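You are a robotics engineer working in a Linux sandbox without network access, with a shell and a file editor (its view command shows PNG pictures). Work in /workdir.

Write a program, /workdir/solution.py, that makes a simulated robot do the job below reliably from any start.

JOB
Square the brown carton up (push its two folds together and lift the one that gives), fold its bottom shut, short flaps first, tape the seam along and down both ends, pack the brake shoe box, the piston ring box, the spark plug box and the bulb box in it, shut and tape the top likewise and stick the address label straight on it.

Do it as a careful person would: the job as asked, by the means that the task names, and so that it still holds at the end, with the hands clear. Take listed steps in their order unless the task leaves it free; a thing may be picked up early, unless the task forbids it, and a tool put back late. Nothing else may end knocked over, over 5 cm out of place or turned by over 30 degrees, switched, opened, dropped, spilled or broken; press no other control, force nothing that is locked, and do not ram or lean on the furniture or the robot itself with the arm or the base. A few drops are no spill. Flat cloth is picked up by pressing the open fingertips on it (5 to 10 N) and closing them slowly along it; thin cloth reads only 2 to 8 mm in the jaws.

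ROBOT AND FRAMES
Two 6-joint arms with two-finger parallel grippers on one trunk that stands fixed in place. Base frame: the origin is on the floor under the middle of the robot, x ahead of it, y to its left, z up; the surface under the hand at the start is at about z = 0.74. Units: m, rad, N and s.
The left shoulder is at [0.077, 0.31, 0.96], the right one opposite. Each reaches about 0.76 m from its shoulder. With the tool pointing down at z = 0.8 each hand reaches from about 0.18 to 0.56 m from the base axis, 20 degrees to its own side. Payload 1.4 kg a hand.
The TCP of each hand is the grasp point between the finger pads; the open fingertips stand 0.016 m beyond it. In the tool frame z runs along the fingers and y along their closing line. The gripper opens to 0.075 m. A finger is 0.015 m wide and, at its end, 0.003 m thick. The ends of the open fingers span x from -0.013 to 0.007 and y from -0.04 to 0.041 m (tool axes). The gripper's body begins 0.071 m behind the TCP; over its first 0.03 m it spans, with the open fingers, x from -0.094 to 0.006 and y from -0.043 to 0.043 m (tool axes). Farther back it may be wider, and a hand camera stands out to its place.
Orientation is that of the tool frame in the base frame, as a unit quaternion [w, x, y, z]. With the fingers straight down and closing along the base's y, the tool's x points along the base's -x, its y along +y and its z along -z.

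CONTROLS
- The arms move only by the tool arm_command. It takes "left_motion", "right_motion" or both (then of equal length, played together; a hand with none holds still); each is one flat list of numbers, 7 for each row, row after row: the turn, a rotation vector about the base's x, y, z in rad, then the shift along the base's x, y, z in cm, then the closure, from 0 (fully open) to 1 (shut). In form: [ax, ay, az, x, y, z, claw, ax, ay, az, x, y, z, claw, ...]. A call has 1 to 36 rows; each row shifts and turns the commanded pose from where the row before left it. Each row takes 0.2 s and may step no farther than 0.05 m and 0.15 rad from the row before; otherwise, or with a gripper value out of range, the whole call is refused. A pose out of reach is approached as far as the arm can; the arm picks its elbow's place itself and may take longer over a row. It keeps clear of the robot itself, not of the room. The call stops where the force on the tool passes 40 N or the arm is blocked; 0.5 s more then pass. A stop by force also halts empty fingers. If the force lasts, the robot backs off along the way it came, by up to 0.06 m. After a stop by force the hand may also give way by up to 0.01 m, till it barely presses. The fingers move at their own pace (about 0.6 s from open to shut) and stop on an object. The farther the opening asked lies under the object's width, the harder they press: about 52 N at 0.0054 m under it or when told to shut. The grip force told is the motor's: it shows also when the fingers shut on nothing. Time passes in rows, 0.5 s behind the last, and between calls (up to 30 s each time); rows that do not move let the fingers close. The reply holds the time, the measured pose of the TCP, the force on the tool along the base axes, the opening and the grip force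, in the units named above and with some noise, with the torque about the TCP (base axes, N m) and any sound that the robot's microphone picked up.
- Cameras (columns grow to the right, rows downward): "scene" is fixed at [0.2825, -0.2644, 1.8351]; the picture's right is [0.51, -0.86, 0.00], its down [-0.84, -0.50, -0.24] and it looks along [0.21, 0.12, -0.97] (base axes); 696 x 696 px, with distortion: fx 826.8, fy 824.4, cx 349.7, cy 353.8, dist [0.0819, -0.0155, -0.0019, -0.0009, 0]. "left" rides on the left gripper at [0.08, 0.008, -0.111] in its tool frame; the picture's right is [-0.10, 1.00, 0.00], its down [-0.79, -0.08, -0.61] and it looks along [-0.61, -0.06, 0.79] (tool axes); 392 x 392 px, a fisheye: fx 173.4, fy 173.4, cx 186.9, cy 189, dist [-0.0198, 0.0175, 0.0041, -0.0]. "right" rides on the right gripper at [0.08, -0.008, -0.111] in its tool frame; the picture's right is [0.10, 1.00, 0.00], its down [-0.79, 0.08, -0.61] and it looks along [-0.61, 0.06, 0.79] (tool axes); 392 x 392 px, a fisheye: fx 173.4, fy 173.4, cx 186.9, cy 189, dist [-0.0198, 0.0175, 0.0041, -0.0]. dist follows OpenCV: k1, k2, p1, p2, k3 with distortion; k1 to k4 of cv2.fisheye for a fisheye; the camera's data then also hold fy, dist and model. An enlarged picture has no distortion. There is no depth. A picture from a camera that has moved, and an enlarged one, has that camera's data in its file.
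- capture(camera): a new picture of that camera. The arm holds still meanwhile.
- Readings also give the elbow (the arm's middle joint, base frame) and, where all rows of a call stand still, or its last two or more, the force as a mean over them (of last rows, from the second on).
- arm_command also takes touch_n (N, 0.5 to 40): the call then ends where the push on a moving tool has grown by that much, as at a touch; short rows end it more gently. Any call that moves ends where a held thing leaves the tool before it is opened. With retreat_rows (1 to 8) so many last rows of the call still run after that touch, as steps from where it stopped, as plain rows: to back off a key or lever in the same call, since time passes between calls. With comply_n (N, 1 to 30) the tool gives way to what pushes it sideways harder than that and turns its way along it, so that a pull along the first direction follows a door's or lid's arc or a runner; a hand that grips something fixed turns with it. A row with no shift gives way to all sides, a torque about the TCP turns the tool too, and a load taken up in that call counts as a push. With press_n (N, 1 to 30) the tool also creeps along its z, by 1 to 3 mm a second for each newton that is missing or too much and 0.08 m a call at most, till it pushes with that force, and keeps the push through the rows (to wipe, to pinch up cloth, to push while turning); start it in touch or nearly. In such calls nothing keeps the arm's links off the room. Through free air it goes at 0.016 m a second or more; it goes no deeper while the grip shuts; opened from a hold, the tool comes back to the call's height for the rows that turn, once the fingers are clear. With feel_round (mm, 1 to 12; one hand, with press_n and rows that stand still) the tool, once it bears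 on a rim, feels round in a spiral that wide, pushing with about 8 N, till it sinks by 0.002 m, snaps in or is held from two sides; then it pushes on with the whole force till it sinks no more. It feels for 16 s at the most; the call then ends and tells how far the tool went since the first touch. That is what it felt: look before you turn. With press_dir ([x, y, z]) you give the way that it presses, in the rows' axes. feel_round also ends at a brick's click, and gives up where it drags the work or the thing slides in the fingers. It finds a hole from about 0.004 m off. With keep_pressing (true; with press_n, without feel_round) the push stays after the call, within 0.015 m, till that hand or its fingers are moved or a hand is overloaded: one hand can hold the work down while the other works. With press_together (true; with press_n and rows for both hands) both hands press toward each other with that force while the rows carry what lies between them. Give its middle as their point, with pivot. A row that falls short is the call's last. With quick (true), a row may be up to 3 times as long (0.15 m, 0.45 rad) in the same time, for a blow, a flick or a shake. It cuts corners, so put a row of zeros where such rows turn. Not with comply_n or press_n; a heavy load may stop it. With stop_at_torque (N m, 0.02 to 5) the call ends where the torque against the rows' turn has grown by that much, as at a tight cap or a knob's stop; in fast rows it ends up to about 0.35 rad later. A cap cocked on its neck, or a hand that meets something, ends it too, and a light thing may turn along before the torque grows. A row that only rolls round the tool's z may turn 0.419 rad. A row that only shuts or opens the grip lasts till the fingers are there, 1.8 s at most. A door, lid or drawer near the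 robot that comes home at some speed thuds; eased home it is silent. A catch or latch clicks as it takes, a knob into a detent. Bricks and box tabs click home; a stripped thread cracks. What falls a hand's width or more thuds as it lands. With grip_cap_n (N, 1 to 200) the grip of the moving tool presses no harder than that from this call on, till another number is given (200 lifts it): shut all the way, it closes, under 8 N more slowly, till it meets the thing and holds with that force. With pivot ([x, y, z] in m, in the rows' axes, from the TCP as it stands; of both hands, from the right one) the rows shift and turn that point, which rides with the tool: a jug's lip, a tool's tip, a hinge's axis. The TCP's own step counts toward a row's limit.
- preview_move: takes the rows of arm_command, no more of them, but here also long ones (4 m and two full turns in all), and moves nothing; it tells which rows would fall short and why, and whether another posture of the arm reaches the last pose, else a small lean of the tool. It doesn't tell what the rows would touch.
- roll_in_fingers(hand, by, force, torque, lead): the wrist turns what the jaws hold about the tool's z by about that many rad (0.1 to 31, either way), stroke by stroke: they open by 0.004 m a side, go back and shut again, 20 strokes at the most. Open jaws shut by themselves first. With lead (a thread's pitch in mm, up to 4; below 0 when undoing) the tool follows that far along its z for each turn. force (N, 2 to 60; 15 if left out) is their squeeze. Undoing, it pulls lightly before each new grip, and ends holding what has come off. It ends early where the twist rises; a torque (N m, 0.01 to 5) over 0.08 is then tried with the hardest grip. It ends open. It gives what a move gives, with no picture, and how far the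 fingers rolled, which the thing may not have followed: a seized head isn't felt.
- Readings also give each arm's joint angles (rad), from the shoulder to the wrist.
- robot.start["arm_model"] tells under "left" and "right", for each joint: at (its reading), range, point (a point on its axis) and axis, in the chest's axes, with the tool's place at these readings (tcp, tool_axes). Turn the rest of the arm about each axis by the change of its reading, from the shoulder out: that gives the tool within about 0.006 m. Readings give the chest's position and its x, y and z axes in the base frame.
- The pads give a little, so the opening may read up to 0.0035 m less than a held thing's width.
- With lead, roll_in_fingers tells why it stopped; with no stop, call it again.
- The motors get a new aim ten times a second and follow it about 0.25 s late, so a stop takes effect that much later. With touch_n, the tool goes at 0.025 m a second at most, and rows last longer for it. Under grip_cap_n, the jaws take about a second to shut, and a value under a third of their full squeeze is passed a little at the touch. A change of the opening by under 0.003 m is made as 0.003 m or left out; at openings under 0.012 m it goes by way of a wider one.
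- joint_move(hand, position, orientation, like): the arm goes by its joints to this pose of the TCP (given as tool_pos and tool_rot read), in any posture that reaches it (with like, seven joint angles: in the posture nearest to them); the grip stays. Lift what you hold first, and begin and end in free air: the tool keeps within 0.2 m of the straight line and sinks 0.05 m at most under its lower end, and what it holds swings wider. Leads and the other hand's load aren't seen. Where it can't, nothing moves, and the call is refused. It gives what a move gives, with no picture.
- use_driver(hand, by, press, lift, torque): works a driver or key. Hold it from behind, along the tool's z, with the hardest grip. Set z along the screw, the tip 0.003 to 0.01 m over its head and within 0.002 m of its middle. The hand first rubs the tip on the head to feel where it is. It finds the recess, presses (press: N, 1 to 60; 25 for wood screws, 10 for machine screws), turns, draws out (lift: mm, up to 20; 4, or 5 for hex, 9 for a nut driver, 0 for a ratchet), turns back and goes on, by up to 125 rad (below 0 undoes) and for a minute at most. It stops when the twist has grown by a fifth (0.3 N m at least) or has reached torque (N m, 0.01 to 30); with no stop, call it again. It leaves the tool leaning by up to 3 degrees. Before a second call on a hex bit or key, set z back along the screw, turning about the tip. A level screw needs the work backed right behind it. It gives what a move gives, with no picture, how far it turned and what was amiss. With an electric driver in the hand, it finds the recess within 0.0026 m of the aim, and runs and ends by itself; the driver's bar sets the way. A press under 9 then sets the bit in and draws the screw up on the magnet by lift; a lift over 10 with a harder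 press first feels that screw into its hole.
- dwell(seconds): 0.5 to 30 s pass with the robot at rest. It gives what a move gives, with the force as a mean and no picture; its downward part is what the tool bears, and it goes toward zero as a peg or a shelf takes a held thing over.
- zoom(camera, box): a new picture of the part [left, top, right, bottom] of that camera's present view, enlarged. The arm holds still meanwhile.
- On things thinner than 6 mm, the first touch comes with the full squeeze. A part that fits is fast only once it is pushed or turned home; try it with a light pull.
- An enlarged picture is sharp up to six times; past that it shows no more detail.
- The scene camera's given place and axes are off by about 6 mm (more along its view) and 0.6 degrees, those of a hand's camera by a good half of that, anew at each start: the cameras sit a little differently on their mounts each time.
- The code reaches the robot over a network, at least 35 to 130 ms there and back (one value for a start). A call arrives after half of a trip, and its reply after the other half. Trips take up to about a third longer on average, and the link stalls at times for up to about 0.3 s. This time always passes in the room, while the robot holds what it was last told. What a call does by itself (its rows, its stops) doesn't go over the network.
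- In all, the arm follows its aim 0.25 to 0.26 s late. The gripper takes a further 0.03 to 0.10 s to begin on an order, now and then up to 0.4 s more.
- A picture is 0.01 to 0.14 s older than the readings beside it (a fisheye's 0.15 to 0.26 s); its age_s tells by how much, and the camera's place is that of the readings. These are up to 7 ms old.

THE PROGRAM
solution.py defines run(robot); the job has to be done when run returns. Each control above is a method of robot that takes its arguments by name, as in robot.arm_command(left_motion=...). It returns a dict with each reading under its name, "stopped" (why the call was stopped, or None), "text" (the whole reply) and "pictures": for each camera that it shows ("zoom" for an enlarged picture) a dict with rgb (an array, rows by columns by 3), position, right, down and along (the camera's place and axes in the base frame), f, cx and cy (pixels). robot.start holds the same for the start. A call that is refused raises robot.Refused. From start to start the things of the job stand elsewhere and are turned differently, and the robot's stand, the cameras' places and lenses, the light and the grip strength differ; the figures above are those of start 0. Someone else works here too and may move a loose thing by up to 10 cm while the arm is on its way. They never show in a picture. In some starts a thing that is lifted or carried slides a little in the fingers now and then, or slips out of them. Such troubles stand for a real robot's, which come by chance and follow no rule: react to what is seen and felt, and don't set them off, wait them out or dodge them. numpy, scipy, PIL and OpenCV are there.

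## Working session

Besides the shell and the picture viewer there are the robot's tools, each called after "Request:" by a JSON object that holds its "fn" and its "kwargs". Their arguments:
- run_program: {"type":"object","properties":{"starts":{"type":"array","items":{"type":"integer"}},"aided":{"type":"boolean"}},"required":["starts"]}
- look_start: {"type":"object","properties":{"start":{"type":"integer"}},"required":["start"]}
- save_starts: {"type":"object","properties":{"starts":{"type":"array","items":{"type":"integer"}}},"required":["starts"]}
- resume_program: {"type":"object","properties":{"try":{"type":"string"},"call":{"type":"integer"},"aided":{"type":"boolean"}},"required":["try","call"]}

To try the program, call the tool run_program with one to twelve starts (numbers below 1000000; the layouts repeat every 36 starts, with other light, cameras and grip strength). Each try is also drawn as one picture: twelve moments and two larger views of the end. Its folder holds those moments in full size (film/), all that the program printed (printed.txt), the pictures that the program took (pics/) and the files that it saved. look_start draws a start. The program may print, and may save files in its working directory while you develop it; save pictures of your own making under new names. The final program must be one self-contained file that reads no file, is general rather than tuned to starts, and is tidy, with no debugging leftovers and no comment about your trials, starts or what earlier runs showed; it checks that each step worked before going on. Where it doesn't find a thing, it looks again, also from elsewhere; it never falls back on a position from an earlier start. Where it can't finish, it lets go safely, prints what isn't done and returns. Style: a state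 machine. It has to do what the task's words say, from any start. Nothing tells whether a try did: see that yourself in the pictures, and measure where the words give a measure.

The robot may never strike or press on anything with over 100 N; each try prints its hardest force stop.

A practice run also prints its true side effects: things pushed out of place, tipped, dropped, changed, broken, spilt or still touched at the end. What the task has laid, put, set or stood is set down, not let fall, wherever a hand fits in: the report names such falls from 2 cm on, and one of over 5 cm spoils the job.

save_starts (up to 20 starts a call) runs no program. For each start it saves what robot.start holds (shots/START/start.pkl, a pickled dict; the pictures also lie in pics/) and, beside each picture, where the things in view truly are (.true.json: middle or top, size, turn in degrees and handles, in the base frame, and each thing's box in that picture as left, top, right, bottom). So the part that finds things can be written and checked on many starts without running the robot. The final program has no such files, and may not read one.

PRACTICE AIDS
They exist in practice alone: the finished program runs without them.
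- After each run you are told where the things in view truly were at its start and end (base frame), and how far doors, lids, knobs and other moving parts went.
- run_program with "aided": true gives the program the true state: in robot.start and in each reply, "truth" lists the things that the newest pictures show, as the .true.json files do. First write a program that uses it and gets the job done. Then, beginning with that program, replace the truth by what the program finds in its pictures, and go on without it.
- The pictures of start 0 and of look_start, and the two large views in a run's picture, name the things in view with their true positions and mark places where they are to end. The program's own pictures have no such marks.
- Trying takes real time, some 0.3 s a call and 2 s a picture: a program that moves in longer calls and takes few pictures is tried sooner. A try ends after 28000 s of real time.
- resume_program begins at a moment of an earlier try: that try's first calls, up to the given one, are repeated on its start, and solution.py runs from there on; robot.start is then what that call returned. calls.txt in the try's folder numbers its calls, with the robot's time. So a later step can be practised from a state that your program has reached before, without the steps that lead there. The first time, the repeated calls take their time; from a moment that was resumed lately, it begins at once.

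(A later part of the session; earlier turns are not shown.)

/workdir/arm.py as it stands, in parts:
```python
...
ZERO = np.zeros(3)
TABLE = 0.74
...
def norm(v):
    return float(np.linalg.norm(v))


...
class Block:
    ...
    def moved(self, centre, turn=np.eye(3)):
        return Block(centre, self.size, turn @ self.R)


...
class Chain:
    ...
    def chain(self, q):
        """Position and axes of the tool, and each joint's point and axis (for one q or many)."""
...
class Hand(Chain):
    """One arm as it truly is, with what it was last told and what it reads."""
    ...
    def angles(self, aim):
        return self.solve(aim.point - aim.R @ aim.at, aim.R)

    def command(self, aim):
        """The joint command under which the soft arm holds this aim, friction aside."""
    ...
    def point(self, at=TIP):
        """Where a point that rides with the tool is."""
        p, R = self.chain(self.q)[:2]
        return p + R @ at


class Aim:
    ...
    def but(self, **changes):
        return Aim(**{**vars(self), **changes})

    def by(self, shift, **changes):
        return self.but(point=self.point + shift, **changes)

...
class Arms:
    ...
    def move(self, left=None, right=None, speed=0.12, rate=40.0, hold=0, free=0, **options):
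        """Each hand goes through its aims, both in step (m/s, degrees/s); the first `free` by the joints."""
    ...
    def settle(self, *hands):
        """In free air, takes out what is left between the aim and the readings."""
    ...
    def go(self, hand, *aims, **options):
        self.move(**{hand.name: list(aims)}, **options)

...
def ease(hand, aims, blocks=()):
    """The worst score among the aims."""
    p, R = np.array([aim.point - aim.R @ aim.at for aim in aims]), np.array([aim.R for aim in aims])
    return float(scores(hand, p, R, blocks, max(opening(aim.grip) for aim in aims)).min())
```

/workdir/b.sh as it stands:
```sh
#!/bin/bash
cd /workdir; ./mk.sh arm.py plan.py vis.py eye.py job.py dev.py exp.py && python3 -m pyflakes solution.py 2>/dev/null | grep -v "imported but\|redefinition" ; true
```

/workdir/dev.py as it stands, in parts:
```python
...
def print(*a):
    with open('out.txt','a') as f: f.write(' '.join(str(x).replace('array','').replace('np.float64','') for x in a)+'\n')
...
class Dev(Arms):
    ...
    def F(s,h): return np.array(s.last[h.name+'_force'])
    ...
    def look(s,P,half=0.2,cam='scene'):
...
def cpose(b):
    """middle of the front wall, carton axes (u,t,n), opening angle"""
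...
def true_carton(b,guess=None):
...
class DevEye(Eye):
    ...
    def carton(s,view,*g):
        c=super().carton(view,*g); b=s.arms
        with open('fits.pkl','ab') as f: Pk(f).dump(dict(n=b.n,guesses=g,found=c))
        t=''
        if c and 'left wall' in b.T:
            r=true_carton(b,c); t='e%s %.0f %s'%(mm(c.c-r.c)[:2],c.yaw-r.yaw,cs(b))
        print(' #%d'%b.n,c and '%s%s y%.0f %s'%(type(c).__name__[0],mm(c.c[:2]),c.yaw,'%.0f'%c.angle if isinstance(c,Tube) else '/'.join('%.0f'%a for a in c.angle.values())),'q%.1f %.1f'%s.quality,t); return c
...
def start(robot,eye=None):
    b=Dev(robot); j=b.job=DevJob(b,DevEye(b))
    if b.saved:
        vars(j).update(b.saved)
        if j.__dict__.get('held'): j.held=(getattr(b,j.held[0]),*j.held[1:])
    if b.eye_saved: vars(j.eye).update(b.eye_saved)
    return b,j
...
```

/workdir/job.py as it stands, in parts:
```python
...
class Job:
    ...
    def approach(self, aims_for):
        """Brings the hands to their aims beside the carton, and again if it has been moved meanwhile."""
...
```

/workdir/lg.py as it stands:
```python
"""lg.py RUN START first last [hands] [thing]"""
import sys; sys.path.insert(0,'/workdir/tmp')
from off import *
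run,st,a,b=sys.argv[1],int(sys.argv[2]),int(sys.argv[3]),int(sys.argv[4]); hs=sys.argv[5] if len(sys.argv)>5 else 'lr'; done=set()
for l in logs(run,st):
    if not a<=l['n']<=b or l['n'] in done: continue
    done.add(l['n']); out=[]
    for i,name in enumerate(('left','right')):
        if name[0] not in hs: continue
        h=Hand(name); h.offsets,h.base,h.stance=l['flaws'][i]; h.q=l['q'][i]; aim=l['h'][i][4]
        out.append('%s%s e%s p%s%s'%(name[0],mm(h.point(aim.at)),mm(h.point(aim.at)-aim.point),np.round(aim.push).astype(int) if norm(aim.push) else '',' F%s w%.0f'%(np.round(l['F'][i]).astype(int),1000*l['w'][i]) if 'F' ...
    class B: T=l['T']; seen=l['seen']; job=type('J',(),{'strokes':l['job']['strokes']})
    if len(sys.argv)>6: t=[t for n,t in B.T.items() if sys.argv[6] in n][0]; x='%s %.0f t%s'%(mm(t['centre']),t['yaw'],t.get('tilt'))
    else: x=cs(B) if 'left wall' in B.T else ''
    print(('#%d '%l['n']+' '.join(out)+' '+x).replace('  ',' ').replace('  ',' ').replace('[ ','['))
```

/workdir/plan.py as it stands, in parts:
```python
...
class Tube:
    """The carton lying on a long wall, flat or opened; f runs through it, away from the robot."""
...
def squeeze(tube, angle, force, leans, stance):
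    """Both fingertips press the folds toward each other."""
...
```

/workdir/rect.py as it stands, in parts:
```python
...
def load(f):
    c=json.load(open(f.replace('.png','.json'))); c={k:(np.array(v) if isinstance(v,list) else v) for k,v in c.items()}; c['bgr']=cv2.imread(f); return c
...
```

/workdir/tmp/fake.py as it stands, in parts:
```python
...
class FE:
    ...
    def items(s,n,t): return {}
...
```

```bash
cd /workdir && cat eye.py
```

```text
from vis import *

# --------------------------------------------------------------------------
# Finding the things
# --------------------------------------------------------------------------
COLOURS = {**dict(zip(ITEMS, ('red', 'blue', 'yellow', 'green'))), 'label': 'white', 'carton': 'card'}
FLAW_SPREAD = np.r_[np.radians((0.8, 0.8, 0.8, 3, 2, 3)), [0.015] * 3, np.radians([0.3] * 3)]
MOUNT_SPREAD = np.r_[[0.006] * 3, np.radians([0.6] * 3)]
FINGER_HULL = np.array([(-0.015, -0.002, 0.019), (0.009, -0.002, 0.019), (0.009, 0.005, 0.019), (-0.015, 0.005, 0.019),
                        (0.009, -0.002, -0.071), (0.009, 0.03, -0.06), (-0.09, -0.002, -0.065), (-0.09, 0.03, -0.065)])
PALM_HULL = np.array(list(product((-0.09, 0.014), (-0.055, 0.055), (-0.062, -0.09, -0.12, -0.2))))
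CAMERA_HULL = np.array(list(product((0.0, 0.105), (-0.03, 0.03), (-0.08, -0.15))))
SPOKES = np.array([unit(way) for way in product((-1, 0, 1), repeat=3) if any(way)])


def placed(thing, x):
    """A thing as it lies on the table, with another x, y and yaw."""
    if isinstance(thing, Block):
        return Block(vec(x[0], x[1], thing.centre[2]), thing.size, rot(Z, x[2]))
    return thing.moved(x[:2], x[2])


def place_of(thing):
    return vec(*thing.centre[:2], bearing(thing.R[:, 0])) if isinstance(thing, Block) else vec(*thing.c[:2], thing.yaw)


def blocks_of(thing):
    return [thing] if isinstance(thing, Block) else thing.blocks()


def feeder(label):
    return lying(label.centre + 0.026 * label.R[:, 0], bearing(label.R[:, 0]), FEEDER)


def gun_parts(gun):
    """The red parts: the handle, and the hub of the roll as a star of strips."""
    hub = gun.centre + gun.R @ HUB
    return [Block(gun.centre + gun.R @ (-0.0935, HANDLE[1], 0), (0.12, HANDLE_WIDTH, 0.028), gun.R)] + [
        Block(hub, (2 * HUB_RADIUS * cos(11.25), 2 * HUB_RADIUS * sin(11.25), 0), rot(Z, angle))
        for angle in np.arange(0, 180, 22.5)]


class Eye:
    """Finds things by their colours and outlines, with cameras whose true places it works out first."""

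    def __init__(self, arms):
        self.arms = arms
        self.mounts = dict.fromkeys(('scene', 'left', 'right'), np.zeros(6))    # shift and turn, in the lens's axes
        self.scene = Lens(arms.robot.start['pictures']['scene'])
        self.edges = None             # the table's near and left edge

    # ---- pictures --------------------------------------------------------
    @staticmethod
    def true_lens(told, mount, hand=None, chain=None, q=None):
        lens = told.moved(turned(told.R @ mount[3:]), told.position, told.R @ mount[:3])
        if hand:
            (p, R), (true_p, true_R) = hand.told.chain(q)[:2], chain.chain(q)[:2]
            lens = lens.moved(true_R @ R.T, p, true_p - p)
        return lens

    def view(self, hand=None, around=None):
        """A picture by a hand's camera or by the scene camera, this one enlarged around a point if given."""
        camera = hand.name if hand else 'scene'
        if hand:
            self.arms.wait(0.8)
        if around is None:
            picture = self.arms.read(self.arms.robot.capture(camera=camera))['pictures'][camera]
        else:
            half = min(340, 0.3 * self.scene.scale(around))
            middle = np.clip(self.scene.project(around), half, 695 - half)
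            box = [int(edge) for edge in (*(middle - half), *(middle + half))]
            picture = self.arms.read(self.arms.robot.zoom(camera=camera, box=box))['pictures']['zoom']
        told = Lens(picture)
        view = View(picture['rgb'], self.true_lens(told, self.mounts[camera], hand, hand, hand and hand.q))
        view.taken = told, hand, hand and hand.q
        for arm in self.arms.hands:
            self.blot(view, arm, arm is hand)
        return view

    @staticmethod
    def blot(view, hand, own):
        """Marks where an arm hides the room."""
        p, R, joints, _ = hand.chain(hand.q)
        hulls = [(FINGER_HULL + hand.width / 2 * Y) * (1, side, 1) for side in (1, -1)] + [PALM_HULL]
        hulls += [ball[:3] + ball[3] * SPOKES for ball in hand.carried] + [CAMERA_HULL] * (not own)
        hulls = [p + hull @ R.T for hull in hulls]
        if not own:
            links = np.vstack([joints[1:5], p + R @ (-0.044, 0, -0.166)])
            hulls += [np.vstack([a + 0.058 * SPOKES, b + 0.058 * SPOKES]) for a, b in zip(links, links[1:])]
        for hull in hulls:
            if own or ((hull - view.lens.position) @ view.lens.R[:, 2]).min() > 0:
                view.paint(view.hidden, hull)

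    def hiding(self, hand, aim):
        """The share of the working area that an arm would hide from the scene camera."""
        points = np.array(list(product(np.arange(0.22, 0.72, 0.04), np.arange(-0.42, 0.36, 0.04), (TABLE, 0.95))))
        p, _, joints, _ = hand.chain(hand.angles(aim))
        links = np.vstack([joints[1:5], p])
        rays = points - self.scene.position
        arm = np.linspace(links[:-1], links[1:], 5).reshape(-1, 1, 3) - self.scene.position
        return np.mean(np.linalg.norm(np.cross(arm, rays), axis=-1).min(0) < 0.07 * np.linalg.norm(rays, axis=1))

    @staticmethod
    def fit(view, model, colour, start, spread):
        """Brings a model's outline on to the one in the picture; it has to be near it already."""
        reach = np.clip(0.008 * view.lens.scale(model(start)[0].centre), 4, 9)
        x, (outline,) = adjust(lambda x: [(view, view.lens, model(x), colour, ())], start, spread,
                               (reach, 0.6 * reach, 3, 2.5))
        return x, outline

    # ---- the cameras' true places ------------------------------------------
    @staticmethod
    def sightings(view, lens, things, before):
        return [(view, lens, blocks_of(thing), COLOURS[name], before[name]) for name, thing in things.items()]

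    def align(self, view, things, before):
        """The outlines of known things in a picture of a hand that may be some degrees off."""
        _, hand, q = view.taken
        pivot, marks = hand.chain(q)[0], []
        for name, thing in things.items():
            inside = [block.centre + (k * CORNERS * block.size) @ block.R.T for block in blocks_of(thing)
                      for k in ((0.9, 0.6) if name == 'carton' else (0.5,))]
            marks.append((cv2.GaussianBlur(view.evidence(COLOURS[name]), (0, 0), 2), np.vstack(inside)))

        def lens(x):
            return view.lens.moved(turned(x[3:]), pivot, x[:3])

        def worth(x):
            return sum(sample(image, lens(x).project(points)).mean() for image, points in marks) - 12 * x @ x

        start = max((np.r_[ZERO, turn] for turn in product(np.radians(np.arange(-9, 10, 2.25)), repeat=3)), key=worth)
        return adjust(lambda x: self.sightings(view, lens(x), things, before), start, np.repeat((0.02, 0.1), 3), (10, 7, 4, 2.5))[1]

    def calibrate(self, views, things):
        """Fits the flaws of the arms, the mounts of the cameras and the things' places to all the pictures at once."""
        def in_front(view):
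            solids = [things[name] for name in ITEMS if name in things] + [feeder(things[name]) for name in things if name == 'label']
            return {name: [solid for solid in solids if name == 'carton' or name != 'label'
                           and norm(solid.centre - view.lens.position) < norm(thing.centre - view.lens.position)]
                    for name, thing in things.items()}

        used, outlines = [], []
        for view in views:
            before = in_front(view)
            found = (self.align(view, things, before) if view.taken[1]
                     else [Outline(*sighting, 3) for sighting in self.sightings(view, view.lens, things, before)])
            if sum(outline.met > 0.5 and len(outline.offsets) > 6 for outline in found) >= 2:
                used, outlines = used + [(view, before)], outlines + found
        if min(sum(view.taken[1] is hand for view, _ in used) for hand in self.arms.hands) < 5:
            raise Trouble('the hands see too little to find their true places')

        def split(x):
            return dict(zip(self.mounts, x[:18].reshape(3, 6))), dict(zip(self.arms.hands, x[18:42].reshape(2, 12)))

        def scene(x):
            (mounts, flaws), sightings = split(x), []
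            chains = {hand: Chain(hand.side, flaws[hand]) for hand in flaws}
            moved = {name: placed(things[name], place) for name, place in zip(things, x[42:].reshape(-1, 3))}
            for view, before in used:
                told, hand, q = view.taken
                lens = self.true_lens(told, mounts[hand.name if hand else 'scene'], hand, chains.get(hand), q)
                sightings += self.sightings(view, lens, moved, before)
            return sightings

        start = np.r_[np.zeros(42), np.ravel([place_of(thing) for thing in things.values()])]
        spread = np.r_[MOUNT_SPREAD, np.tile(0.55 * MOUNT_SPREAD, 2), np.tile(FLAW_SPREAD, 2), np.tile((0.05, 0.05, 10), len(things))]
        x, _ = adjust(scene, start, spread, (40, 8, 2), outlines)
        self.mounts, flaws = split(x)
        for hand in flaws:
            hand.amend(flaws[hand])
        self.report = x, [np.concatenate([o.errors(*s[1:3]) for o, s in zip(outlines, scene(x)) if s[0] is view]) for view, _ in used]

    # ---- things ----------------------------------------------------------
    def table(self, view):
        cells = view.map(view.mask('table'), TABLE, (0.17, -0.6), (1.0, 0.7)) > 0.5
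        near = np.argmax(cells.sum(1) > 40)
        left = cells.shape[1] - np.argmax(cells[near:near + 175].sum(0)[::-1] > 30)
        self.edges = max(0.2, 0.17 + CELL * near), -0.6 + CELL * left
        return self.edges

    def region(self, right):
        return vec(self.edges[0] - 0.05, right), vec(0.9, self.edges[1] + 0.03)

    def find(self, view, name, shapes, region):
        """The best fit of any of the shapes on any large patch of the thing's colour, or None."""
        colour, found = COLOURS[name], []
        for shape in shapes:
            patches = view.patches(colour, shape.centre[2] + shape.size[2] / 4, *region)
            for patch in [patch for patch in patches if 0.3 < patch.size[:2].prod() / shape.size[:2].prod() < 4][:2]:
                for turn in (0, 90):
                    x, worth = view.match(lambda x: [placed(shape, x)], colour, place_of(patch) + turn * Z, (0.004, 0.004, 8), 3)
                    block = placed(shape, x)
                    around = view.share([Block(block.centre, block.size + (0.08, 0.08, 0), block.R)], colour)
                    if view.share([block], colour) > max(0.55, 1.7 * around) and x[1] < self.edges[1]:
                        found.append((worth * (1 if shape is shapes[0] else 0.88), shape, x))
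        if not found:
            return None
        _, shape, x = max(found, key=lambda entry: entry[0])
        x, outline = self.fit(view, lambda x: [placed(shape, x)], colour, x, vec(0.02, 0.02, 20))
        return placed(shape, x) if outline.met > 0.55 else None

    def item(self, view, name, carton):
        """An item that lies on any of its faces, on the table or on the flat carton."""
        def lying_at(under):
            shapes = [lying(ZERO, 0, ITEMS[name][order], under) for order in ([0, 1, 2], [0, 2, 1], [1, 2, 0])]
            return self.find(view, name, shapes, self.region(-0.42))

        item = lying_at(TABLE)
        if item and isinstance(carton, Tube) and min(block.distance(item.centre) for block in carton.blocks()) < item.size[2] / 2:
            return lying_at(TABLE + 2 * CARD)
        return item

    def item_again(self, view, name, item):
        """An item near where it was, with its axes named as they were."""
        found = self.find(view, name, [item], (item.centre[:2] - 0.17, item.centre[:2] + 0.17))
        if not found:
            return item if view.share([item], COLOURS[name]) > 0.6 else None
        turn = wrap(place_of(found)[2] - place_of(item)[2], 90 if item.size[0] - item.size[1] < 0.004 else 180)
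        return item.moved(found.centre, rot(Z, turn))

    @staticmethod
    def inside(view, name, box):
        """Whether an item shows in the open carton."""
        hollow = Block(box.c - WALL / 2 * Z, (SHORT, LONG, WALL), box.R)
        return view.share([hollow], COLOURS[name]) > 0.01

    def label(self, view):
        """The label on its feeder, with x away from the robot."""
        label = self.find(view, 'label', [lying(ZERO, 0, LABEL, TABLE + FEEDER[2])], self.region(-0.2))
        return label and placed(label, vec(*label.centre[:2], wrap(place_of(label)[2], 180)))

    def leaflet(self, view):
        """A block round the leaflet, which stands across the back of the table."""
        for patch in view.patches('white', TABLE, (self.edges[0] + 0.3, -0.8), (1.15, 0.5))[:1]:
            low, high = corners(patch).min(0), corners(patch).max(0)
            if high[1] - low[1] > 0.2:
                return Block((low[0] + 0.1, (low[1] + high[1]) / 2, 0.87), (0.2, high[1] - low[1], 0.27))
        return None

    def carton_anywhere(self, view, *states):
        """The carton in one of these states, wherever it has got to."""
        for patch in view.patches('card', TABLE + 0.05, (self.edges[0] - 0.12, -0.62), (self.edges[0] + 0.44, 0.3))[:1]:
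            return self.carton(view, *(state.moved(patch.centre, state.yaw + turn) for state in states for turn in (0, 40, -40)))
        return None

    def overview(self, view):
        """Whatever shows of the things as they lie at first."""
        self.table(view)
        carton = self.carton_anywhere(view, Tube(ZERO, 0, 2))
        things = {name: self.item(view, name, carton) for name in ITEMS}
        things.update(label=self.label(view), carton=carton, leaflet=self.leaflet(view))
        return {name: thing for name, thing in things.items() if thing}

    def gun(self, view):
        found = []
        for patch in view.patches('red', TABLE + 0.04, (self.edges[0] - 0.1, -0.9), (0.8, -0.1))[:3]:
            hub = patch.size[1] > 0.045
            for turn in range(0, 360, 45 if hub else 180):
                yaw = place_of(patch)[2] + turn
                xy = patch.centre - rot(Z, yaw) @ (HUB if hub else (-0.0935, HANDLE[1], 0))
                found.append(view.match(lambda x: gun_parts(lying(x, x[2], GUN)), 'red', vec(*xy[:2], yaw), (0.008, 0.008, 8), 3))
        if not found:
            return None
        x = max(found, key=lambda entry: entry[1])[0]
        x, outline = self.fit(view, lambda x: gun_parts(lying(x, x[2], GUN)), 'red', x, vec(0.02, 0.02, 20))
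        parts = gun_parts(lying(x, x[2], GUN))
        return lying(x, x[2], GUN) if min(view.share(parts[:1], 'red'), view.share(parts[1:], 'red')) > 0.6 else None

    def carton(self, view, *guesses):
        """The carton in whichever of the guessed states fits best, or None."""
        def state(guess, x):
            return Tube(x, x[2], np.clip(x[3], 1, 170), guess.shut) if len(x) > 3 else placed(guess, x)

        found = []
        for guess in guesses:
            free = isinstance(guess, Tube) and not guess.shut and guess.angle > 5
            start = np.r_[place_of(guess), [guess.angle] * free]
            x, worth = view.match(lambda x: state(guess, x).blocks(), 'card', start, vec(0.016, 0.016, 6, 12)[:len(start)])
            found.append((worth, guess, x))
        _, guess, x = max(found, key=lambda entry: entry[0])
        if isinstance(guess, Box):
            guess = self.flaps(view, placed(guess, x))
        x, outline = self.fit(view, lambda x: state(guess, x).blocks(), 'card', x, vec(0.01, 0.01, 5, 10)[:len(x)])
        carton = state(guess, x)
        self.quality = outline.met, view.share(carton.blocks(), 'card')
        if outline.met < 0.2 or view.share(carton.blocks(), 'card') < 0.55:
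            return None
        return self.flaps(view, carton) if isinstance(carton, Box) else carton

    @staticmethod
    def flaps(view, box):
        """The carton with its upper flaps at the angles where their free edges show."""
        light = cv2.GaussianBlur(np.log(view.rgb.sum(2)), (0, 0), 0.8)
        found = box.moved(box.c, box.yaw)
        for index, side in enumerate(SIDES):
            if box.angle[side] >= 90:
                continue
            across = np.cross(Z, box.out(side)) * (SHORT if index < 2 else LONG)
            angles = np.arange(-30, 100, 1.5)
            points = np.array([box.on(side, angle, FLAP, -CARD / 2) for angle in angles])[:, None]
            points = points + np.linspace(-0.42, 0.42, 25)[:, None] * across
            pixels = view.lens.project(points)
            step = unit((pixels[0, -1] - pixels[0, 0])[::-1] * (1, -1)) * 0.0025 * view.lens.scale(box.c)
            seen = sample(view.hidden, pixels, 0, 1) == 0
            for block in [block for i, block in enumerate(box.blocks()) if i != 2 * index + 1]:
                seen &= ~hides(block, view.lens.position, points + 0.004 * Z)
            contrast = np.minimum(abs(sample(light, pixels + step) - sample(light, pixels - step)), 0.4)
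            worth = (contrast * seen).sum(1) / (seen.sum(1) + 4)
            found.angle[side] = angles[np.argmax((worth + 0.02) * (1 + 2 * np.exp(-((angles - box.angle[side]) / 20) ** 2)))]
        return found

    @staticmethod
    def taped(view, box):
        """Whether tape covers the seam's right half, and its left half."""
        halves = [box.c + CARD * Z + np.outer(np.linspace(0, side * 0.112, 20), box.a) for side in (-1, 1)]
        return [min(sample(view.mask('tape'), view.lens.project(half + aside * box.f)).mean() for aside in (-0.006, 0.006)) > 0.85
                for half in halves]
```

```bash
cd /workdir && python3 - <<'E'
import json,glob
out=[]
for s in range(36):
    f=glob.glob('shots/%d/**/*scene*.true.json'%s,recursive=True)[0]
    T=json.load(open(f)); T=T if isinstance(T,list) else T.get('things',T)
    d={t['name']:t for t in T}
    out.append((s,[round(d[n]['now'],2) for n in d if 'wall' in n and 'now' in d[n]][:1]))
print(out)
print({n:{k:v for k,v in t.items() if k!='box'} for n,t in d.items() if 'wall' in n or n=='brown carton'})
E
cat outs.sh; ls runs | tail -8; python3 lg.py 086 8 136 150
```

```text
[(0, [2.0]), (1, [2.0]), (2, [2.0]), (3, [2.0]), (4, [2.0]), (5, [2.0]), (6, [2.0]), (7, [2.0]), (8, [2.0]), (9, [2.0]), (10, [2.0]), (11, [2.0]), (12, [2.0]), (13, [2.0]), (14, [2.0]), (15, [2.0]), (16, [2.0]), (17, [2.0]), (18, [2.0]), (19, [2.0]), (20, [2.0]), (21, [2.0]), (22, [2.0]), (23, [178.0]), (24, [2.0]), (25, [2.0]), (26, [2.0]), (27, [2.0]), (28, [2.0]), (29, [2.0]), (30, [2.0]), (31, [2.0]), (32, [2.0]), (33, [2.0]), (34, [2.0]), (35, [2.0])]
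{'brown carton': {'name': 'brown carton', 'centre': [0.4, -0.265, 0.742], 'size': [0.24, 0.101, 0.004], 'yaw': -90.0, 'tilt': 0, 'foot_top_z': [0.74, 0.743]}, 'brown carton left wall': {'name': 'brown carton left wall', 'centre': [0.4, -0.23, 0.749], 'moves': 'turns', 'axis': [-1.0, 0.0, 0.0], 'pivot': [0.4, -0.315, 0.75], 'now': 2.0, 'shut_open': [90.0, 0.0]}, 'brown carton back wall': {'name': 'brown carton back wall', 'centre': [0.4, -0.435, 0.752], 'moves': 'turns', 'axis': [-1.0, 0.0, 0.0], 'pivot': [0.4, -0.555, 0.75], 'now': 178.0, 'shut_open': [90.0, 0.0]}}
#!/bin/bash
# outs.sh RUN [lines]
cd /workdir; for d in runs/$1_*; do echo "--- $d $(tail -1 $d/calls.txt | cut -c1-40)"; grep -v "^ *$" $d/out.txt | sed 's/  */ /g;s/\[ /[/g' | cut -c1-${3:-220} | tail -n ${2:-40}; done
082_start8
083_start20
083_start21
083_start3
083_start8
084_start3
085_start8
086_start8
#136 l[307 12 799] e[-5 1 -1] p F[0 1 2] w0 r[343 -443 805] e[-1 3 -1] p F[1 0 3] w0 C [329 -216 747] y4 p90 th2 
#137 l[308 3 754] e[-4 5 -1] p F[-3 3 1] w0 r[336 -439 759] e[-7 4 -2] p F[1 -2 1] w0 C [329 -216 747] y4 p90 th2 
#138 l[315 -1 758] e[3 0 3] p F[-2 2 2] w0 r[343 -441 760] e[-1 2 -1] p F[0 -2 1] w0 C [329 -216 747] y4 p90 th2 
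#139 l[310 0 755] e[-2 2 0] p F[1 1 2] w0 r[345 -444 762] e[1 -1 1] p F[-4 1 0] w0 C [329 -216 747] y4 p90 th2 
#140 l[305 4 740] e[-8 5 0] p[0 0 -2] F[0 5 9] w0 r[346 -444 748] e[2 -1 2] p F[0 0 2] w0 C [329 -216 747] y4 p90 th2 
#141 l[305 4 740] e[-8 5 0] p[0 0 -2] F[-1 5 11] w0 r[340 -411 744] e[-2 7 -2] p[0 5 0] F[4 -5 -1] w0 C [329 -202 747] y3 p90 th2 
#142 l[304 2 741] e[-9 4 1] p[1 -8 -4] F[-1 12 12] w0 r[339 -410 743] e[-3 8 -3] p[-1 8 0] F[3 -9 -2] w0 C [328 -202 747] y3 p90 th2 
#143 l[303 1 741] e[-9 2 1] p[1 -11 -5] F[-2 16 13] w0 r[340 -407 762] e[-2 9 -2] p[-1 12 -1] F[0 -10 -3] w0 C [330 -201 757] y3 p89 r2 th2 
#144 l[302 0 742] e[-10 1 2] p[1 -16 -6] F[-1 21 15] w0 r[340 -406 763] e[-2 10 -1] p[-1 17 -1] F[0 -15 -2] w0 C [330 -201 757] y3 p90 r2 th2 
#145 l[302 -1 743] e[-10 0 3] p[1 -20 -7] F[-2 25 15] w0 r[339 -405 764] e[-3 11 0] p[-1 21 -1] F[3 -17 -2] w0 C [330 -201 758] y3 p90 r3 th2 
#146 l[303 1 741] e[-9 2 1] p[1 -11 -5] F[-3 17 15] w0 r[352 -390 848] e[12 -5 6] p[-1 12 -3] F[2 -14 0] w0 C [336 -192 800] y5 p91 r14 th2 
#147 l[310 -5 740] e[0 0 0] p F[0 0 -2] w0 r[327 -397 747] e[0 0 0] p F[0 -1 -2] w0 C [329 -213 747] y3 p90 th2 
#148 l[310 -9 744] e[1 -4 3] p F[0 -2 -1] w12 r[327 -398 747] e[0 -1 0] p F[0 0 -2] w0 C [330 -223 747] y3 p90 th2 
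#149 l[305 -4 802] e[-5 1 1] p F[-1 0 -2] w12 r[327 -399 747] e[0 -1 0] p F[0 0 -2] w0 C [331 -223 747] y3 p90 th2 
#150 l[303 -3 801] e[-7 2 1] p F[0 0 -2] w12 r[327 -402 748] e[0 -3 1] p F[0 0 -2] w12 C [331 -222 747] y2 p90 th2 
```

```bash
cd /workdir && cat > exp.py <<'E'
def trial(b,j,tube,leans,stance,up,forces):
    arms=b
    def sq(angle,force):
        l,r=squeeze(tube,angle,force,leans,stance)
        return l.but(push=-0.8*force*tube.a-(2+force/8)*Z), r.by(up*Z)
    left,right=sq(2,0)
    print('trial',leans,stance,up,'ease %.2f %.2f'%(ease(j.left,[sq(2,25)[0]]),ease(j.right,[right])))
    arms.move(left.by(0.02*Z+0.008*tube.a,push=ZERO),right.by(0.02*Z-0.025*tube.a))
    arms.settle(*j.hands)
    arms.move(left,right.by(-0.02*tube.a),speed=0.03,hold=1)
    arms.settle(j.right)
    arms.go(j.right,right.but(push=5*tube.a),speed=0.025)
    b.quiet=False
    for angle,f in forces:
        arms.move(*sq(angle,f),speed=0.04,hold=2)
        if cpose(b)[2]>6: return True
    b.quiet=True
    arms.move(*sq(2,8),speed=0.04); arms.move(*sq(2,0),speed=0.04)
    arms.move(left.by(0.02*Z+0.008*tube.a,push=ZERO),right.by(0.02*Z-0.025*tube.a),speed=0.05)
def run(robot):
    b,j=start(robot); j.carton.angle=2; b.watch=cs
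    tube=j.look()
    j.approach(lambda tube: [aim.by(0.02*hand.side*tube.a+0.06*Z) for hand,aim in zip(j.hands,squeeze(tube,2,0,(30,-10),(0,6,11)))])
    tube=tube.moved(tube.c+0.006*tube.a,tube.yaw)
    trial(b,j,tube,(30,-10),(0,6,11),0,[(2,10)]+[(4,f) for f in (16,22,26,30,34)])
E
./b.sh
```

```text
(no output)
```

Request:
{"fn": "resume_program", "kwargs": {"try": "083_start8", "call": 130, "aided": true}}

```text
start 8: the program ran to its end; ended at 273 s after 20 calls; force stops 0; side effects: none; picture: runs/087_start8/film.png
truly, at the start (base frame, m): brown carton middle [0.323, -0.132, 0.742], turned -86.0 degrees; brake shoe box middle [0.281, 0.149, 0.758], turned 123.0 degrees; brown carton inside top [0.278, -0.135, 0.828], turned -86.0 degrees; piston ring box middle [0.446, 0.167, 0.75], turned -174.0 degrees; spark plug box middle [0.58, 0.018, 0.752], turned -55.0 degrees; bulb box middle [0.41, 0.064, 0.759], turned 72.0 degrees; address label middle [0.603, 0.218, 0.815], turned -107.0 degrees; brown carton left wall middle [0.32, -0.097, 0.749], turned to 2.0 degrees (shut 90.0, open 0.0); brown carton left bottom flap middle [0.23, -0.103, 0.749], turned to 0.0 degrees (shut 90.0, open 0.0); brown carton front bottom flap middle [0.229, -0.139, 0.742], turned to 0.0 degrees (shut 90.0, open 0.0); brown carton left top flap middle [0.41, -0.09, 0.749], turned to 0.0 degrees (shut 90.0, open 0.0); brown carton front top flap middle [0.416, -0.125, 0.742], turned to 0.0 degrees (shut 90.0, open 0.0); brown carton back wall middle [0.335, -0.301, 0.752], turned to 178.0 degrees (shut 90.0, open 0.0); brown carton back bottom flap middle [0.241, -0.308, 0.752], turned to 0.0 degrees (shut 90.0, open 0.0); brown carton back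 top flap middle [0.428, -0.294, 0.752], turned to 0.0 degrees (shut 90.0, open 0.0)
truly, at the end (base frame, m): brown carton middle [0.324, -0.122, 0.742], turned -87.0 degrees; brake shoe box middle [0.382, 0.38, 0.758], turned -165.0 degrees; brown carton inside top [0.279, -0.125, 0.828], turned -87.0 degrees; piston ring box middle [0.446, 0.167, 0.75], turned -174.0 degrees; spark plug box middle [0.328, 0.157, 0.752], turned -25.0 degrees; bulb box middle [0.407, 0.279, 0.759], turned -2.0 degrees; address label middle [0.603, 0.218, 0.815], turned -107.0 degrees; brown carton left wall middle [0.322, -0.087, 0.749], turned to 2.0 degrees (shut 90.0, open 0.0); brown carton right wall middle [0.336, -0.327, 0.745], turned to 2.0 degrees (shut 90.0, open 0.0); brown carton left bottom flap middle [0.232, -0.092, 0.749], turned to 0.0 degrees (shut 90.0, open 0.0); brown carton left top flap middle [0.412, -0.082, 0.749], turned to 0.0 degrees (shut 90.0, open 0.0); brown carton right bottom flap middle [0.247, -0.332, 0.745], turned to -0.0 degrees (shut 90.0, open 0.0); brown carton back wall middle [0.334, -0.292, 0.752], turned to 178.0 degrees (shut 90.0, open 0.0); brown carton front bottom flap middle [0.23, -0.128, 0.742], turned to 0.0 degrees (shut 90.0, open 0.0); brown carton front top flap middle [0.418, -0.116, 0.742], turned to 0.0 degrees (shut 90.0, open 0.0); brown carton back bottom flap middle [0.241, -0.297, 0.752], turned to 0.0 degrees (shut 90.0, open 0.0)
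truly, parts that move: brown carton left wall turns from 90 (shut) to 0 (open) degrees: 2 at the start, 2 to 2 on the way, 2 at the end; brown carton left bottom flap turns from 90 (shut) to 0 (open) degrees: 0 at the start, 0 to 0 on the way, 0 at the end; brown carton front bottom flap turns from 90 (shut) to 0 (open) degrees: 0 at the start, 0 to 0 on the way, 0 at the end; brown carton left top flap turns from 90 (shut) to 0 (open) degrees: 0 at the start, 0 to 0 on the way, 0 at the end; brown carton front top flap turns from 90 (shut) to 0 (open) degrees: 0 at the start, 0 to 0 on the way, 0 at the end; brown carton back wall turns from 90 (shut) to 0 (open) degrees: 178 at the start, 178 to 178 on the way, 178 at the end; brown carton back bottom flap turns from 90 (shut) to 0 (open) degrees: 0 at the start, 0 to 0 on the way, 0 at the end; brown carton back top flap turns from 90 (shut) to 0 (open) degrees: 0 at the start, 0 to 0 on the way, 0 at the end
```

```bash
cd /workdir && ./outs.sh 087 20
```

```text
--- runs/087_start8 150 273.1 s arm_command
resumed 085_start8 132 square dt 0.00 d 0.000
 #133 T[322 -133] y4 2 q0.7 1.0 e[-1 -1] 0 C [329 -217 747] y4 p90 th2 
 #136 T[322 -133] y4 2 q0.6 1.0 e[-1 -1] 0 C [329 -216 747] y4 p90 th2 
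trial (30, -10) (0, 6, 11) 0 ease 1.10 1.10
#144 l[311 -3 741] e[-1 0 1] F[-5 15 8] r[337 -415 742] e[-6 5 -4] F[4 -10 -2] C [329 -207 748] y3 p90 th2 
#145 l[311 -5 742] e[-2 -2 2] F[-5 18 10] r[335 -413 749] e[-7 7 -3] F[1 -15 -2] C [328 -207 751] y3 p89 th2 
#146 l[310 -6 743] e[-2 -3 3] F[-6 24 12] r[334 -411 750] e[-8 8 -2] F[0 -21 -3] C [328 -206 752] y3 p89 th2 
#147 l[310 -7 743] e[-3 -4 3] F[-6 25 11] r[334 -411 750] e[-8 8 -2] F[0 -22 -2] C [328 -207 752] y3 p89 th2 
#148 l[310 -8 744] e[-3 -5 4] F[-7 29 12] r[334 -411 751] e[-8 8 -1] F[1 -21 -3] C [328 -207 752] y3 p89 th2 
#149 l[310 -8 744] e[-3 -5 4] F[-6 29 12] r[334 -411 751] e[-8 8 -1] F[2 -21 -2] C [328 -207 752] y3 p89 th2 
```

```bash
cd /workdir && python3 - <<'E'
from job import *
L,R=Hand('left'),Hand('right'); L.other,R.other=R,L
import json,glob
for s in (8,20,3,21,0,1,7,15,30):
    f=glob.glob('shots/%d/**/*scene*.true.json'%s,recursive=True)[0]
    T=json.load(open(f)); T=T if isinstance(T,list) else T.get('things',T)
    t=[t for t in T if t['name']=='brown carton'][0]
    tube=Tube(t['centre'],t['yaw']+90,2)
    row=[]
    for lean in (-10,5,12,25,40):
        best=max((round(min(ease(R,[squeeze(tube,2,0,(30,lean),(al,6,fw))[1]]),.8),2),-fw,al) for fw in (0,11,20,28) for al in (0,0.035,-0.035))
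        a=squeeze(tube,2,10,(30,lean),(best[2],6,-best[1]))[1]
        give=norm(R.chain(R.command(a))[0]-R.chain(R.angles(a))[0])
        row.append('%d:%.1f f%d g%.0f'%(lean,best[0],-best[1],give*1000))
    print(s,np.round(tube.c[:2],2),round(tube.yaw),row)
E
```

```text
8 [ 0.32 -0.13] 4 ['-10:0.8 f0 g49', '5:0.8 f0 g55', '12:0.8 f0 g56', '25:0.8 f0 g55', '40:0.8 f0 g48']
20 [ 0.45 -0.16] 0 ['-10:0.8 f0 g57', '5:0.8 f0 g60', '12:0.8 f0 g60', '25:0.8 f0 g56', '40:0.8 f11 g50']Traceback (most recent call last):
  File "<stdin>", line 7, in <module>
IndexError: list index out of range
```

```bash
cd /workdir && sed -i 's/^    trial(b,j,tube.*/    trial(b,j,tube,(30,20),(0,6,11),0.003,[(2,10)]+[(3,f) for f in (13,16,19,22,26)])/' exp.py && ./b.sh
```

```text
(no output)
```

Request:
{"fn": "resume_program", "kwargs": {"try": "083_start8", "call": 130, "aided": true}}

```text
start 8: the program ran to its end; ended at 273 s after 20 calls; force stops 0; side effects: none; picture: runs/088_start8/film.png
truly, at the start (base frame, m): brown carton middle [0.323, -0.132, 0.742], turned -86.0 degrees; brake shoe box middle [0.281, 0.149, 0.758], turned 123.0 degrees; brown carton inside top [0.278, -0.135, 0.828], turned -86.0 degrees; piston ring box middle [0.446, 0.167, 0.75], turned -174.0 degrees; spark plug box middle [0.58, 0.018, 0.752], turned -55.0 degrees; bulb box middle [0.41, 0.064, 0.759], turned 72.0 degrees; address label middle [0.603, 0.218, 0.815], turned -107.0 degrees; brown carton left wall middle [0.32, -0.097, 0.749], turned to 2.0 degrees (shut 90.0, open 0.0); brown carton left bottom flap middle [0.23, -0.103, 0.749], turned to 0.0 degrees (shut 90.0, open 0.0); brown carton front bottom flap middle [0.229, -0.139, 0.742], turned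 to 0.0 degrees (shut 90.0, open 0.0); brown carton left top flap middle [0.41, -0.09, 0.749], turned to 0.0 degrees (shut 90.0, open 0.0); brown carton front top flap middle [0.416, -0.125, 0.742], turned to 0.0 degrees (shut 90.0, open 0.0); brown carton back wall middle [0.335, -0.301, 0.752], turned to 178.0 degrees (shut 90.0, open 0.0); brown carton back bottom flap middle [0.241, -0.308, 0.752], turned to 0.0 degrees (shut 90.0, open 0.0); brown carton back top flap middle [0.428, -0.294, 0.752], turned to 0.0 degrees (shut 90.0, open 0.0)
truly, at the end (base frame, m): brown carton middle [0.324, -0.156, 0.742], turned -85.0 degrees; brake shoe box middle [0.382, 0.38, 0.758], turned -165.0 degrees; brown carton inside top [0.279, -0.159, 0.828], turned -85.0 degrees; piston ring box middle [0.446, 0.167, 0.75], turned -174.0 degrees; spark plug box middle [0.328, 0.157, 0.752], turned -25.0 degrees; bulb box middle [0.407, 0.279, 0.759], turned -2.0 degrees; address label middle [0.603, 0.218, 0.815], turned -107.0 degrees; brown carton right wall middle [0.34, -0.36, 0.745], turned to 2.0 degrees (shut 90.0, open 0.0); brown carton right bottom flap middle [0.251, -0.367, 0.745], turned to 0.0 degrees (shut 90.0, open 0.0); brown carton back wall middle [0.338, -0.325, 0.752], turned to 178.0 degrees (shut 90.0, open 0.0); brown carton left wall middle [0.321, -0.121, 0.749], turned to 2.0 degrees (shut 90.0, open 0.0); brown carton back bottom flap middle [0.244, -0.333, 0.752], turned to 0.0 degrees (shut 90.0, open 0.0); brown carton left bottom flap middle [0.231, -0.128, 0.749], turned to 0.0 degrees (shut 90.0, open 0.0); brown carton back top flap middle [0.431, -0.317, 0.752], turned to 0.0 degrees (shut 90.0, open 0.0); brown carton left top flap middle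 [0.41, -0.113, 0.749], turned to 0.0 degrees (shut 90.0, open 0.0); red tape gun middle [0.447, -0.564, 0.769], turned -3.0 degrees
truly, parts that move: brown carton left wall turns from 90 (shut) to 0 (open) degrees: 2 at the start, 2 to 2 on the way, 2 at the end; brown carton left bottom flap turns from 90 (shut) to 0 (open) degrees: 0 at the start, 0 to 0 on the way, 0 at the end; brown carton front bottom flap turns from 90 (shut) to 0 (open) degrees: 0 at the start, 0 to 0 on the way, 0 at the end; brown carton left top flap turns from 90 (shut) to 0 (open) degrees: 0 at the start, 0 to 0 on the way, 0 at the end; brown carton front top flap turns from 90 (shut) to 0 (open) degrees: 0 at the start, 0 to 0 on the way, 0 at the end; brown carton back wall turns from 90 (shut) to 0 (open) degrees: 178 at the start, 178 to 178 on the way, 178 at the end; brown carton back bottom flap turns from 90 (shut) to 0 (open) degrees: 0 at the start, 0 to 0 on the way, 0 at the end; brown carton back top flap turns from 90 (shut) to 0 (open) degrees: 0 at the start, 0 to 0 on the way, 0 at the end
```

```bash
cd /workdir && ./outs.sh 088 8; python3 lg.py 088 8 139 143 r
```

```text
--- runs/088_start8 150 272.8 s arm_command
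 #136 T[322 -133] y4 2 q0.6 1.0 e[-1 -1] 0 C [329 -216 747] y4 p90 th2 
trial (30, 20) (0, 6, 11) 0.003 ease 1.10 1.10
#144 l[324 -28 752] e[11 -25 12] F[-3 4 1] r[321 -368 760] e[-21 52 11] F[2 -1 -1] C [331 -234 748] y1 p90 r-2 th2 
#145 l[329 -43 762] e[17 -39 22] F[-3 3 1] r[309 -348 772] e[-33 72 20] F[1 -1 -2] C [331 -236 747] y2 p90 th2 
#146 l[330 -53 769] e[17 -50 29] F[-2 2 1] r[305 -335 780] e[-38 85 28] F[2 -3 0] C [331 -236 747] y2 p90 th2 
#147 l[330 -62 775] e[18 -58 35] F[-2 2 1] r[297 -321 788] e[-45 99 36] F[2 -2 -1] C [331 -236 747] y2 p90 th2 
#148 l[332 -72 784] e[20 -69 44] F[-2 0 1] r[296 -319 789] e[-46 101 37] F[0 -2 0] C [331 -236 747] y2 p90 th2 
#149 l[333 -84 795] e[21 -81 55] F[-1 2 0] r[296 -318 791] e[-47 102 39] F[0 -1 -1] C [331 -236 747] y2 p90 th2 
#139 r[344 -446 770] e[0 -1 1] p F[-3 2 0] w0 C [329 -216 747] y4 p90 th2 
#140 r[345 -439 749] e[1 1 0] p F[0 -1 2] w0 C [329 -216 747] y4 p90 th2 
#141 r[345 -439 749] e[1 1 0] p F[0 -1 2] w0 C [329 -216 747] y4 p90 th2 
#142 r[344 -440 748] e[1 0 -1] p F[1 0 2] w0 C [329 -216 747] y4 p90 th2 
#143 r[339 -413 747] e[-3 7 -2] p[0 5 0] F[2 -8 -2] w0 C [328 -205 747] y3 p90 th2 
```

```bash
cd /workdir && python3 lg.py 083 20 100 109; grep -n "def open_up\|def square" -A22 old/job8.py | sed -n 1,34p
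```

```text
#100 l[452 -30 801] e[-1 -4 1] p r[447 -480 801] e[-4 4 -3] p C [450 -250 747] y0 p90 th2 
#101 l[449 -27 758] e[-5 -2 -2] p r[447 -481 763] e[-4 2 0] p C [450 -250 747] y0 p90 th2 
#102 l[448 -27 741] e[-6 -1 1] p[0 0 -2] r[446 -481 740] e[-5 2 -3] p[0 0 -2] C [450 -250 747] y0 p90 th2 
#103 l[450 -44 743] e[-4 2 3] p[0 -8 -4] r[449 -457 739] e[-3 7 -4] p[0 8 0] C [450 -246 747] y-0 p90 th2 
#104 l[449 -45 743] e[-4 1 3] p[0 -11 -5] r[446 -455 760] e[-5 7 -4] p[0 12 -1] C [449 -245 757] y-0 p90 r3 th2 
#105 l[448 -48 744] e[-5 -2 4] p[0 -20 -7] r[446 -452 761] e[-6 10 -3] p[0 21 -1] C [449 -245 758] y-0 p90 r3 th2 
#106 l[449 -45 742] e[-4 1 2] p[0 -11 -5] r[447 -417 841] e[-5 13 -1] p[0 12 -3] C [449 -226 799] y-0 p90 th40 
#107 l[450 -42 742] e[-4 3 2] p[0 -8 -4] r[448 -357 889] e[-4 20 -2] p[0 7 -3] C [451 -195 822] y-1 p90 th66 
#108 l[416 -88 743] e[-4 -12 3] p[0 -8 -4] r[409 -374 883] e[-11 33 -8] p[0 7 -3] C [415 -226 828] y-1 p90 th78 
#109 l[416 -88 743] e[-4 -12 3] p[0 -8 -4] r[414 -248 890] e[-6 5 -4] p[0 3 -3] C [417 -159 827] y-2 p90 r4 th121 
249:    def open_up(self, tube, stance, leans):
250-        """Squeezes the folds and lifts the right one; tells whether the carton has opened."""
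251-        arms, first = self.arms, max(8, tube.angle)
252-
253-        def press(*steps, **options):
254-            pairs = [squeeze(tube, angle, force, leans, stance) for angle, force in steps]
255-            arms.move(*map(list, zip(*pairs)), **{'speed': 0.05, **options})
256-            return norm(self.left.point() - self.right.point())
257-
258-        def beside(out, up, push):
259-            return [aim.by(out * hand.side * tube.a + up * Z, push=push * Z)
260-                    for hand, aim in zip(self.hands, squeeze(tube, tube.angle, 0, leans, stance))]
261-
262-        arms.move(*beside(0.02, 0.02, 0))
263-        arms.move(*beside(0.02, 0, -2), speed=0.035, hold=1)
264-        press((tube.angle, 0), (tube.angle, 8), speed=0.025, hold=1)
265-        if tube.angle > 25:
266-            return True
267-        before = press((first, 12), hold=1)
268-        press((first, 21), hold=2)
269-        if before - press((first + 8, 20), (first + 28, 12), hold=1) > 0.009:
270-            return True
271-        press((first, 10), (tube.angle, 6), speed=0.04)
--
275:    def square(self):
276-        """Opens the carton between two fingertips, carries it to its place and bends it on till it stays open."""
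277-        arms, tube = self.arms, self.look()
278-        if abs(tube.angle - 90) < 8:
279-            return 'stand'
280-        goal = Tube((np.clip(self.edges[0] + 0.12, 0.42, 0.47), -0.2), 0, 70)
281-        leans = SQUEEZE_LEANS[self.setbacks % len(SQUEEZE_LEANS)]
282-
283-        def merit(stance):
284-            aims = squeeze(tube, tube.angle, 18, leans, stance), squeeze(tube, 60, 8, (58, 0), stance)
```

```bash
cd /workdir && cat > exp.py <<'E'
def trial(b,j,leans,up,stance=(0,6,11)):
    arms=b
    tube=true_carton(b); tube=tube.moved(tube.c+0.004*tube.a,tube.yaw)
    def sq(angle,force):
        l,r=squeeze(tube,angle,force,leans,stance)
        return l.but(push=-0.85*force*tube.a-(2+force/8)*Z), r.by(up*Z)
    left,right=sq(2,0)
    arms.move(left.by(0.02*Z+0.008*tube.a,push=ZERO),right.by(0.02*Z-0.025*tube.a))
    arms.settle(*j.hands)
    arms.move(left,right.by(-0.02*tube.a),speed=0.03,hold=1)
    arms.settle(j.right)
    arms.go(j.right,right.but(push=4*tube.a),speed=0.025)
    out=[]
    for angle,f in ((3,7),(5,12),(6,17),(6,24),(12,24),(20,22)):
        arms.move(*sq(angle,f),speed=0.04,hold=2)
        O,R,t=cpose(b); 
        out.append('%d:F%.0f/%.0f z%.1f,%.1f th%d'%(angle,b.F(j.left)[1],-b.F(j.right)[1],(j.left.point()[2]-TABLE)*1e3,(j.right.point()-O-0.00175*Z)@R[:,2]*1e3*np.sign(R[2,2])-3.5*0-6,t))
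        if t>6 or -b.F(j.right)[1]<0.3*f: break
    print('trial',leans,up,*out)
    if t>6: return True
    arms.move(*sq(angle,8),speed=0.06); arms.move(*sq(2,6),speed=0.04); arms.move(*sq(2,0),speed=0.04)
    arms.move(left.by(0.03*Z+0.008*tube.a,push=ZERO),right.by(0.03*Z-0.025*tube.a),speed=0.05)
    j.left.trim=0*j.left.trim; j.right.trim=0*j.right.trim
def run(robot):
    b,j=start(robot); j.carton.angle=2; b.watch=cs
    tube=j.look()
    j.approach(lambda tube: [aim.by(0.02*hand.side*tube.a+0.06*Z) for hand,aim in zip(j.hands,squeeze(tube,2,0,(30,-10),(0,6,11)))])
    for leans,up in (((15,-10),0),((30,3),-0.002),((30,-10),0),((42,-10),0),((30,8),0.0005),((30,8),0.002)):
        if trial(b,j,leans,up): break
E
./b.sh
```

```text
(no output)
```

Request:
{"fn": "resume_program", "kwargs": {"try": "083_start8", "call": 130, "aided": true}}

```text
start 8: the program ran to its end; ended at 265 s after 15 calls; force stops 0; side effects: spares carton is still touched; spares carton back is still touched; spares carton left is still touched; picture: runs/089_start8/film.png
truly, at the start (base frame, m): brown carton middle [0.323, -0.132, 0.742], turned -86.0 degrees; brake shoe box middle [0.281, 0.149, 0.758], turned 123.0 degrees; brown carton inside top [0.278, -0.135, 0.828], turned -86.0 degrees; piston ring box middle [0.446, 0.167, 0.75], turned -174.0 degrees; spark plug box middle [0.58, 0.018, 0.752], turned -55.0 degrees; bulb box middle [0.41, 0.064, 0.759], turned 72.0 degrees; address label middle [0.603, 0.218, 0.815], turned -107.0 degrees; brown carton left wall middle [0.32, -0.097, 0.749], turned to 2.0 degrees (shut 90.0, open 0.0); brown carton left bottom flap middle [0.23, -0.103, 0.749], turned to 0.0 degrees (shut 90.0, open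 0.0); brown carton front bottom flap middle [0.229, -0.139, 0.742], turned to 0.0 degrees (shut 90.0, open 0.0); brown carton left top flap middle [0.41, -0.09, 0.749], turned to 0.0 degrees (shut 90.0, open 0.0); brown carton front top flap middle [0.416, -0.125, 0.742], turned to 0.0 degrees (shut 90.0, open 0.0); brown carton back wall middle [0.335, -0.301, 0.752], turned to 178.0 degrees (shut 90.0, open 0.0); brown carton back bottom flap middle [0.241, -0.308, 0.752], turned to 0.0 degrees (shut 90.0, open 0.0); brown carton back top flap middle [0.428, -0.294, 0.752], turned to 0.0 degrees (shut 90.0, open 0.0)
truly, at the end (base frame, m): brown carton middle [0.323, -0.121, 0.742], turned -87.0 degrees; brake shoe box middle [0.382, 0.38, 0.758], turned -165.0 degrees; brown carton inside top [0.279, -0.123, 0.829], turned -87.0 degrees; piston ring box middle [0.446, 0.167, 0.75], turned -174.0 degrees; spark plug box middle [0.328, 0.157, 0.752], turned -25.0 degrees; bulb box middle [0.407, 0.279, 0.759], turned -2.0 degrees; address label middle [0.603, 0.218, 0.815], turned -107.0 degrees; brown carton left wall middle [0.321, -0.085, 0.757], turned to 7.0 degrees (shut 90.0, open 0.0); brown carton right bottom flap middle [0.245, -0.33, 0.752], turned to -0.0 degrees (shut 90.0, open 0.0); brown carton back wall middle [0.333, -0.289, 0.766], turned to 173.0 degrees (shut 90.0, open 0.0); brown carton left bottom flap middle [0.231, -0.09, 0.757], turned to 0.0 degrees (shut 90.0, open 0.0); brown carton left top flap middle [0.411, -0.08, 0.756], turned to 0.0 degrees (shut 90.0, open 0.0); brown carton back bottom flap middle [0.239, -0.295, 0.766], turned to 0.0 degrees (shut 90.0, open 0.0); brown carton front bottom flap middle [0.229, -0.126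, 0.742], turned to 0.0 degrees (shut 90.0, open 0.0); brown carton back top flap middle [0.426, -0.284, 0.766], turned to 0.0 degrees (shut 90.0, open 0.0); brown carton front top flap middle [0.417, -0.115, 0.742], turned to 0.2 degrees (shut 90.0, open 0.0)
truly, parts that move: brown carton left wall turns from 90 (shut) to 0 (open) degrees: 2 at the start, 2 to 7 on the way, 7 at the end; brown carton left bottom flap turns from 90 (shut) to 0 (open) degrees: 0 at the start, 0 to 0 on the way, 0 at the end; brown carton front bottom flap turns from 90 (shut) to 0 (open) degrees: 0 at the start, 0 to 0 on the way, 0 at the end; brown carton left top flap turns from 90 (shut) to 0 (open) degrees: 0 at the start, 0 to 0 on the way, 0 at the end; brown carton front top flap turns from 90 (shut) to 0 (open) degrees: 0 at the start, 0 to 0.2 on the way, 0.2 at the end; brown carton back wall turns from 90 (shut) to 0 (open) degrees: 178 at the start, 173 to 178 on the way, 173 at the end; brown carton back bottom flap turns from 90 (shut) to 0 (open) degrees: 0 at the start, 0 to 0 on the way, 0 at the end; brown carton back top flap turns from 90 (shut) to 0 (open) degrees: 0 at the start, 0 to 0 on the way, 0 at the end
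```

```bash
cd /workdir && ./outs.sh 089 8 300
```

```text
--- runs/089_start8 145 264.8 s arm_command
resumed 085_start8 132 square dt 0.00 d 0.000
 #133 T[322 -133] y4 2 q0.7 1.0 e[-1 -1] 0 C [329 -217 747] y4 p90 th2 
 #136 T[322 -133] y4 2 q0.6 1.0 e[-1 -1] 0 C [329 -216 747] y4 p90 th2 
trial (15, -10) 0 3:F11/6 z0.3,-6.6 th2 5:F14/10 z0.8,-7.0 th2 6:F20/16 z1.6,-7.2 th2 6:F21/20 z2.0,7.5 th7
```

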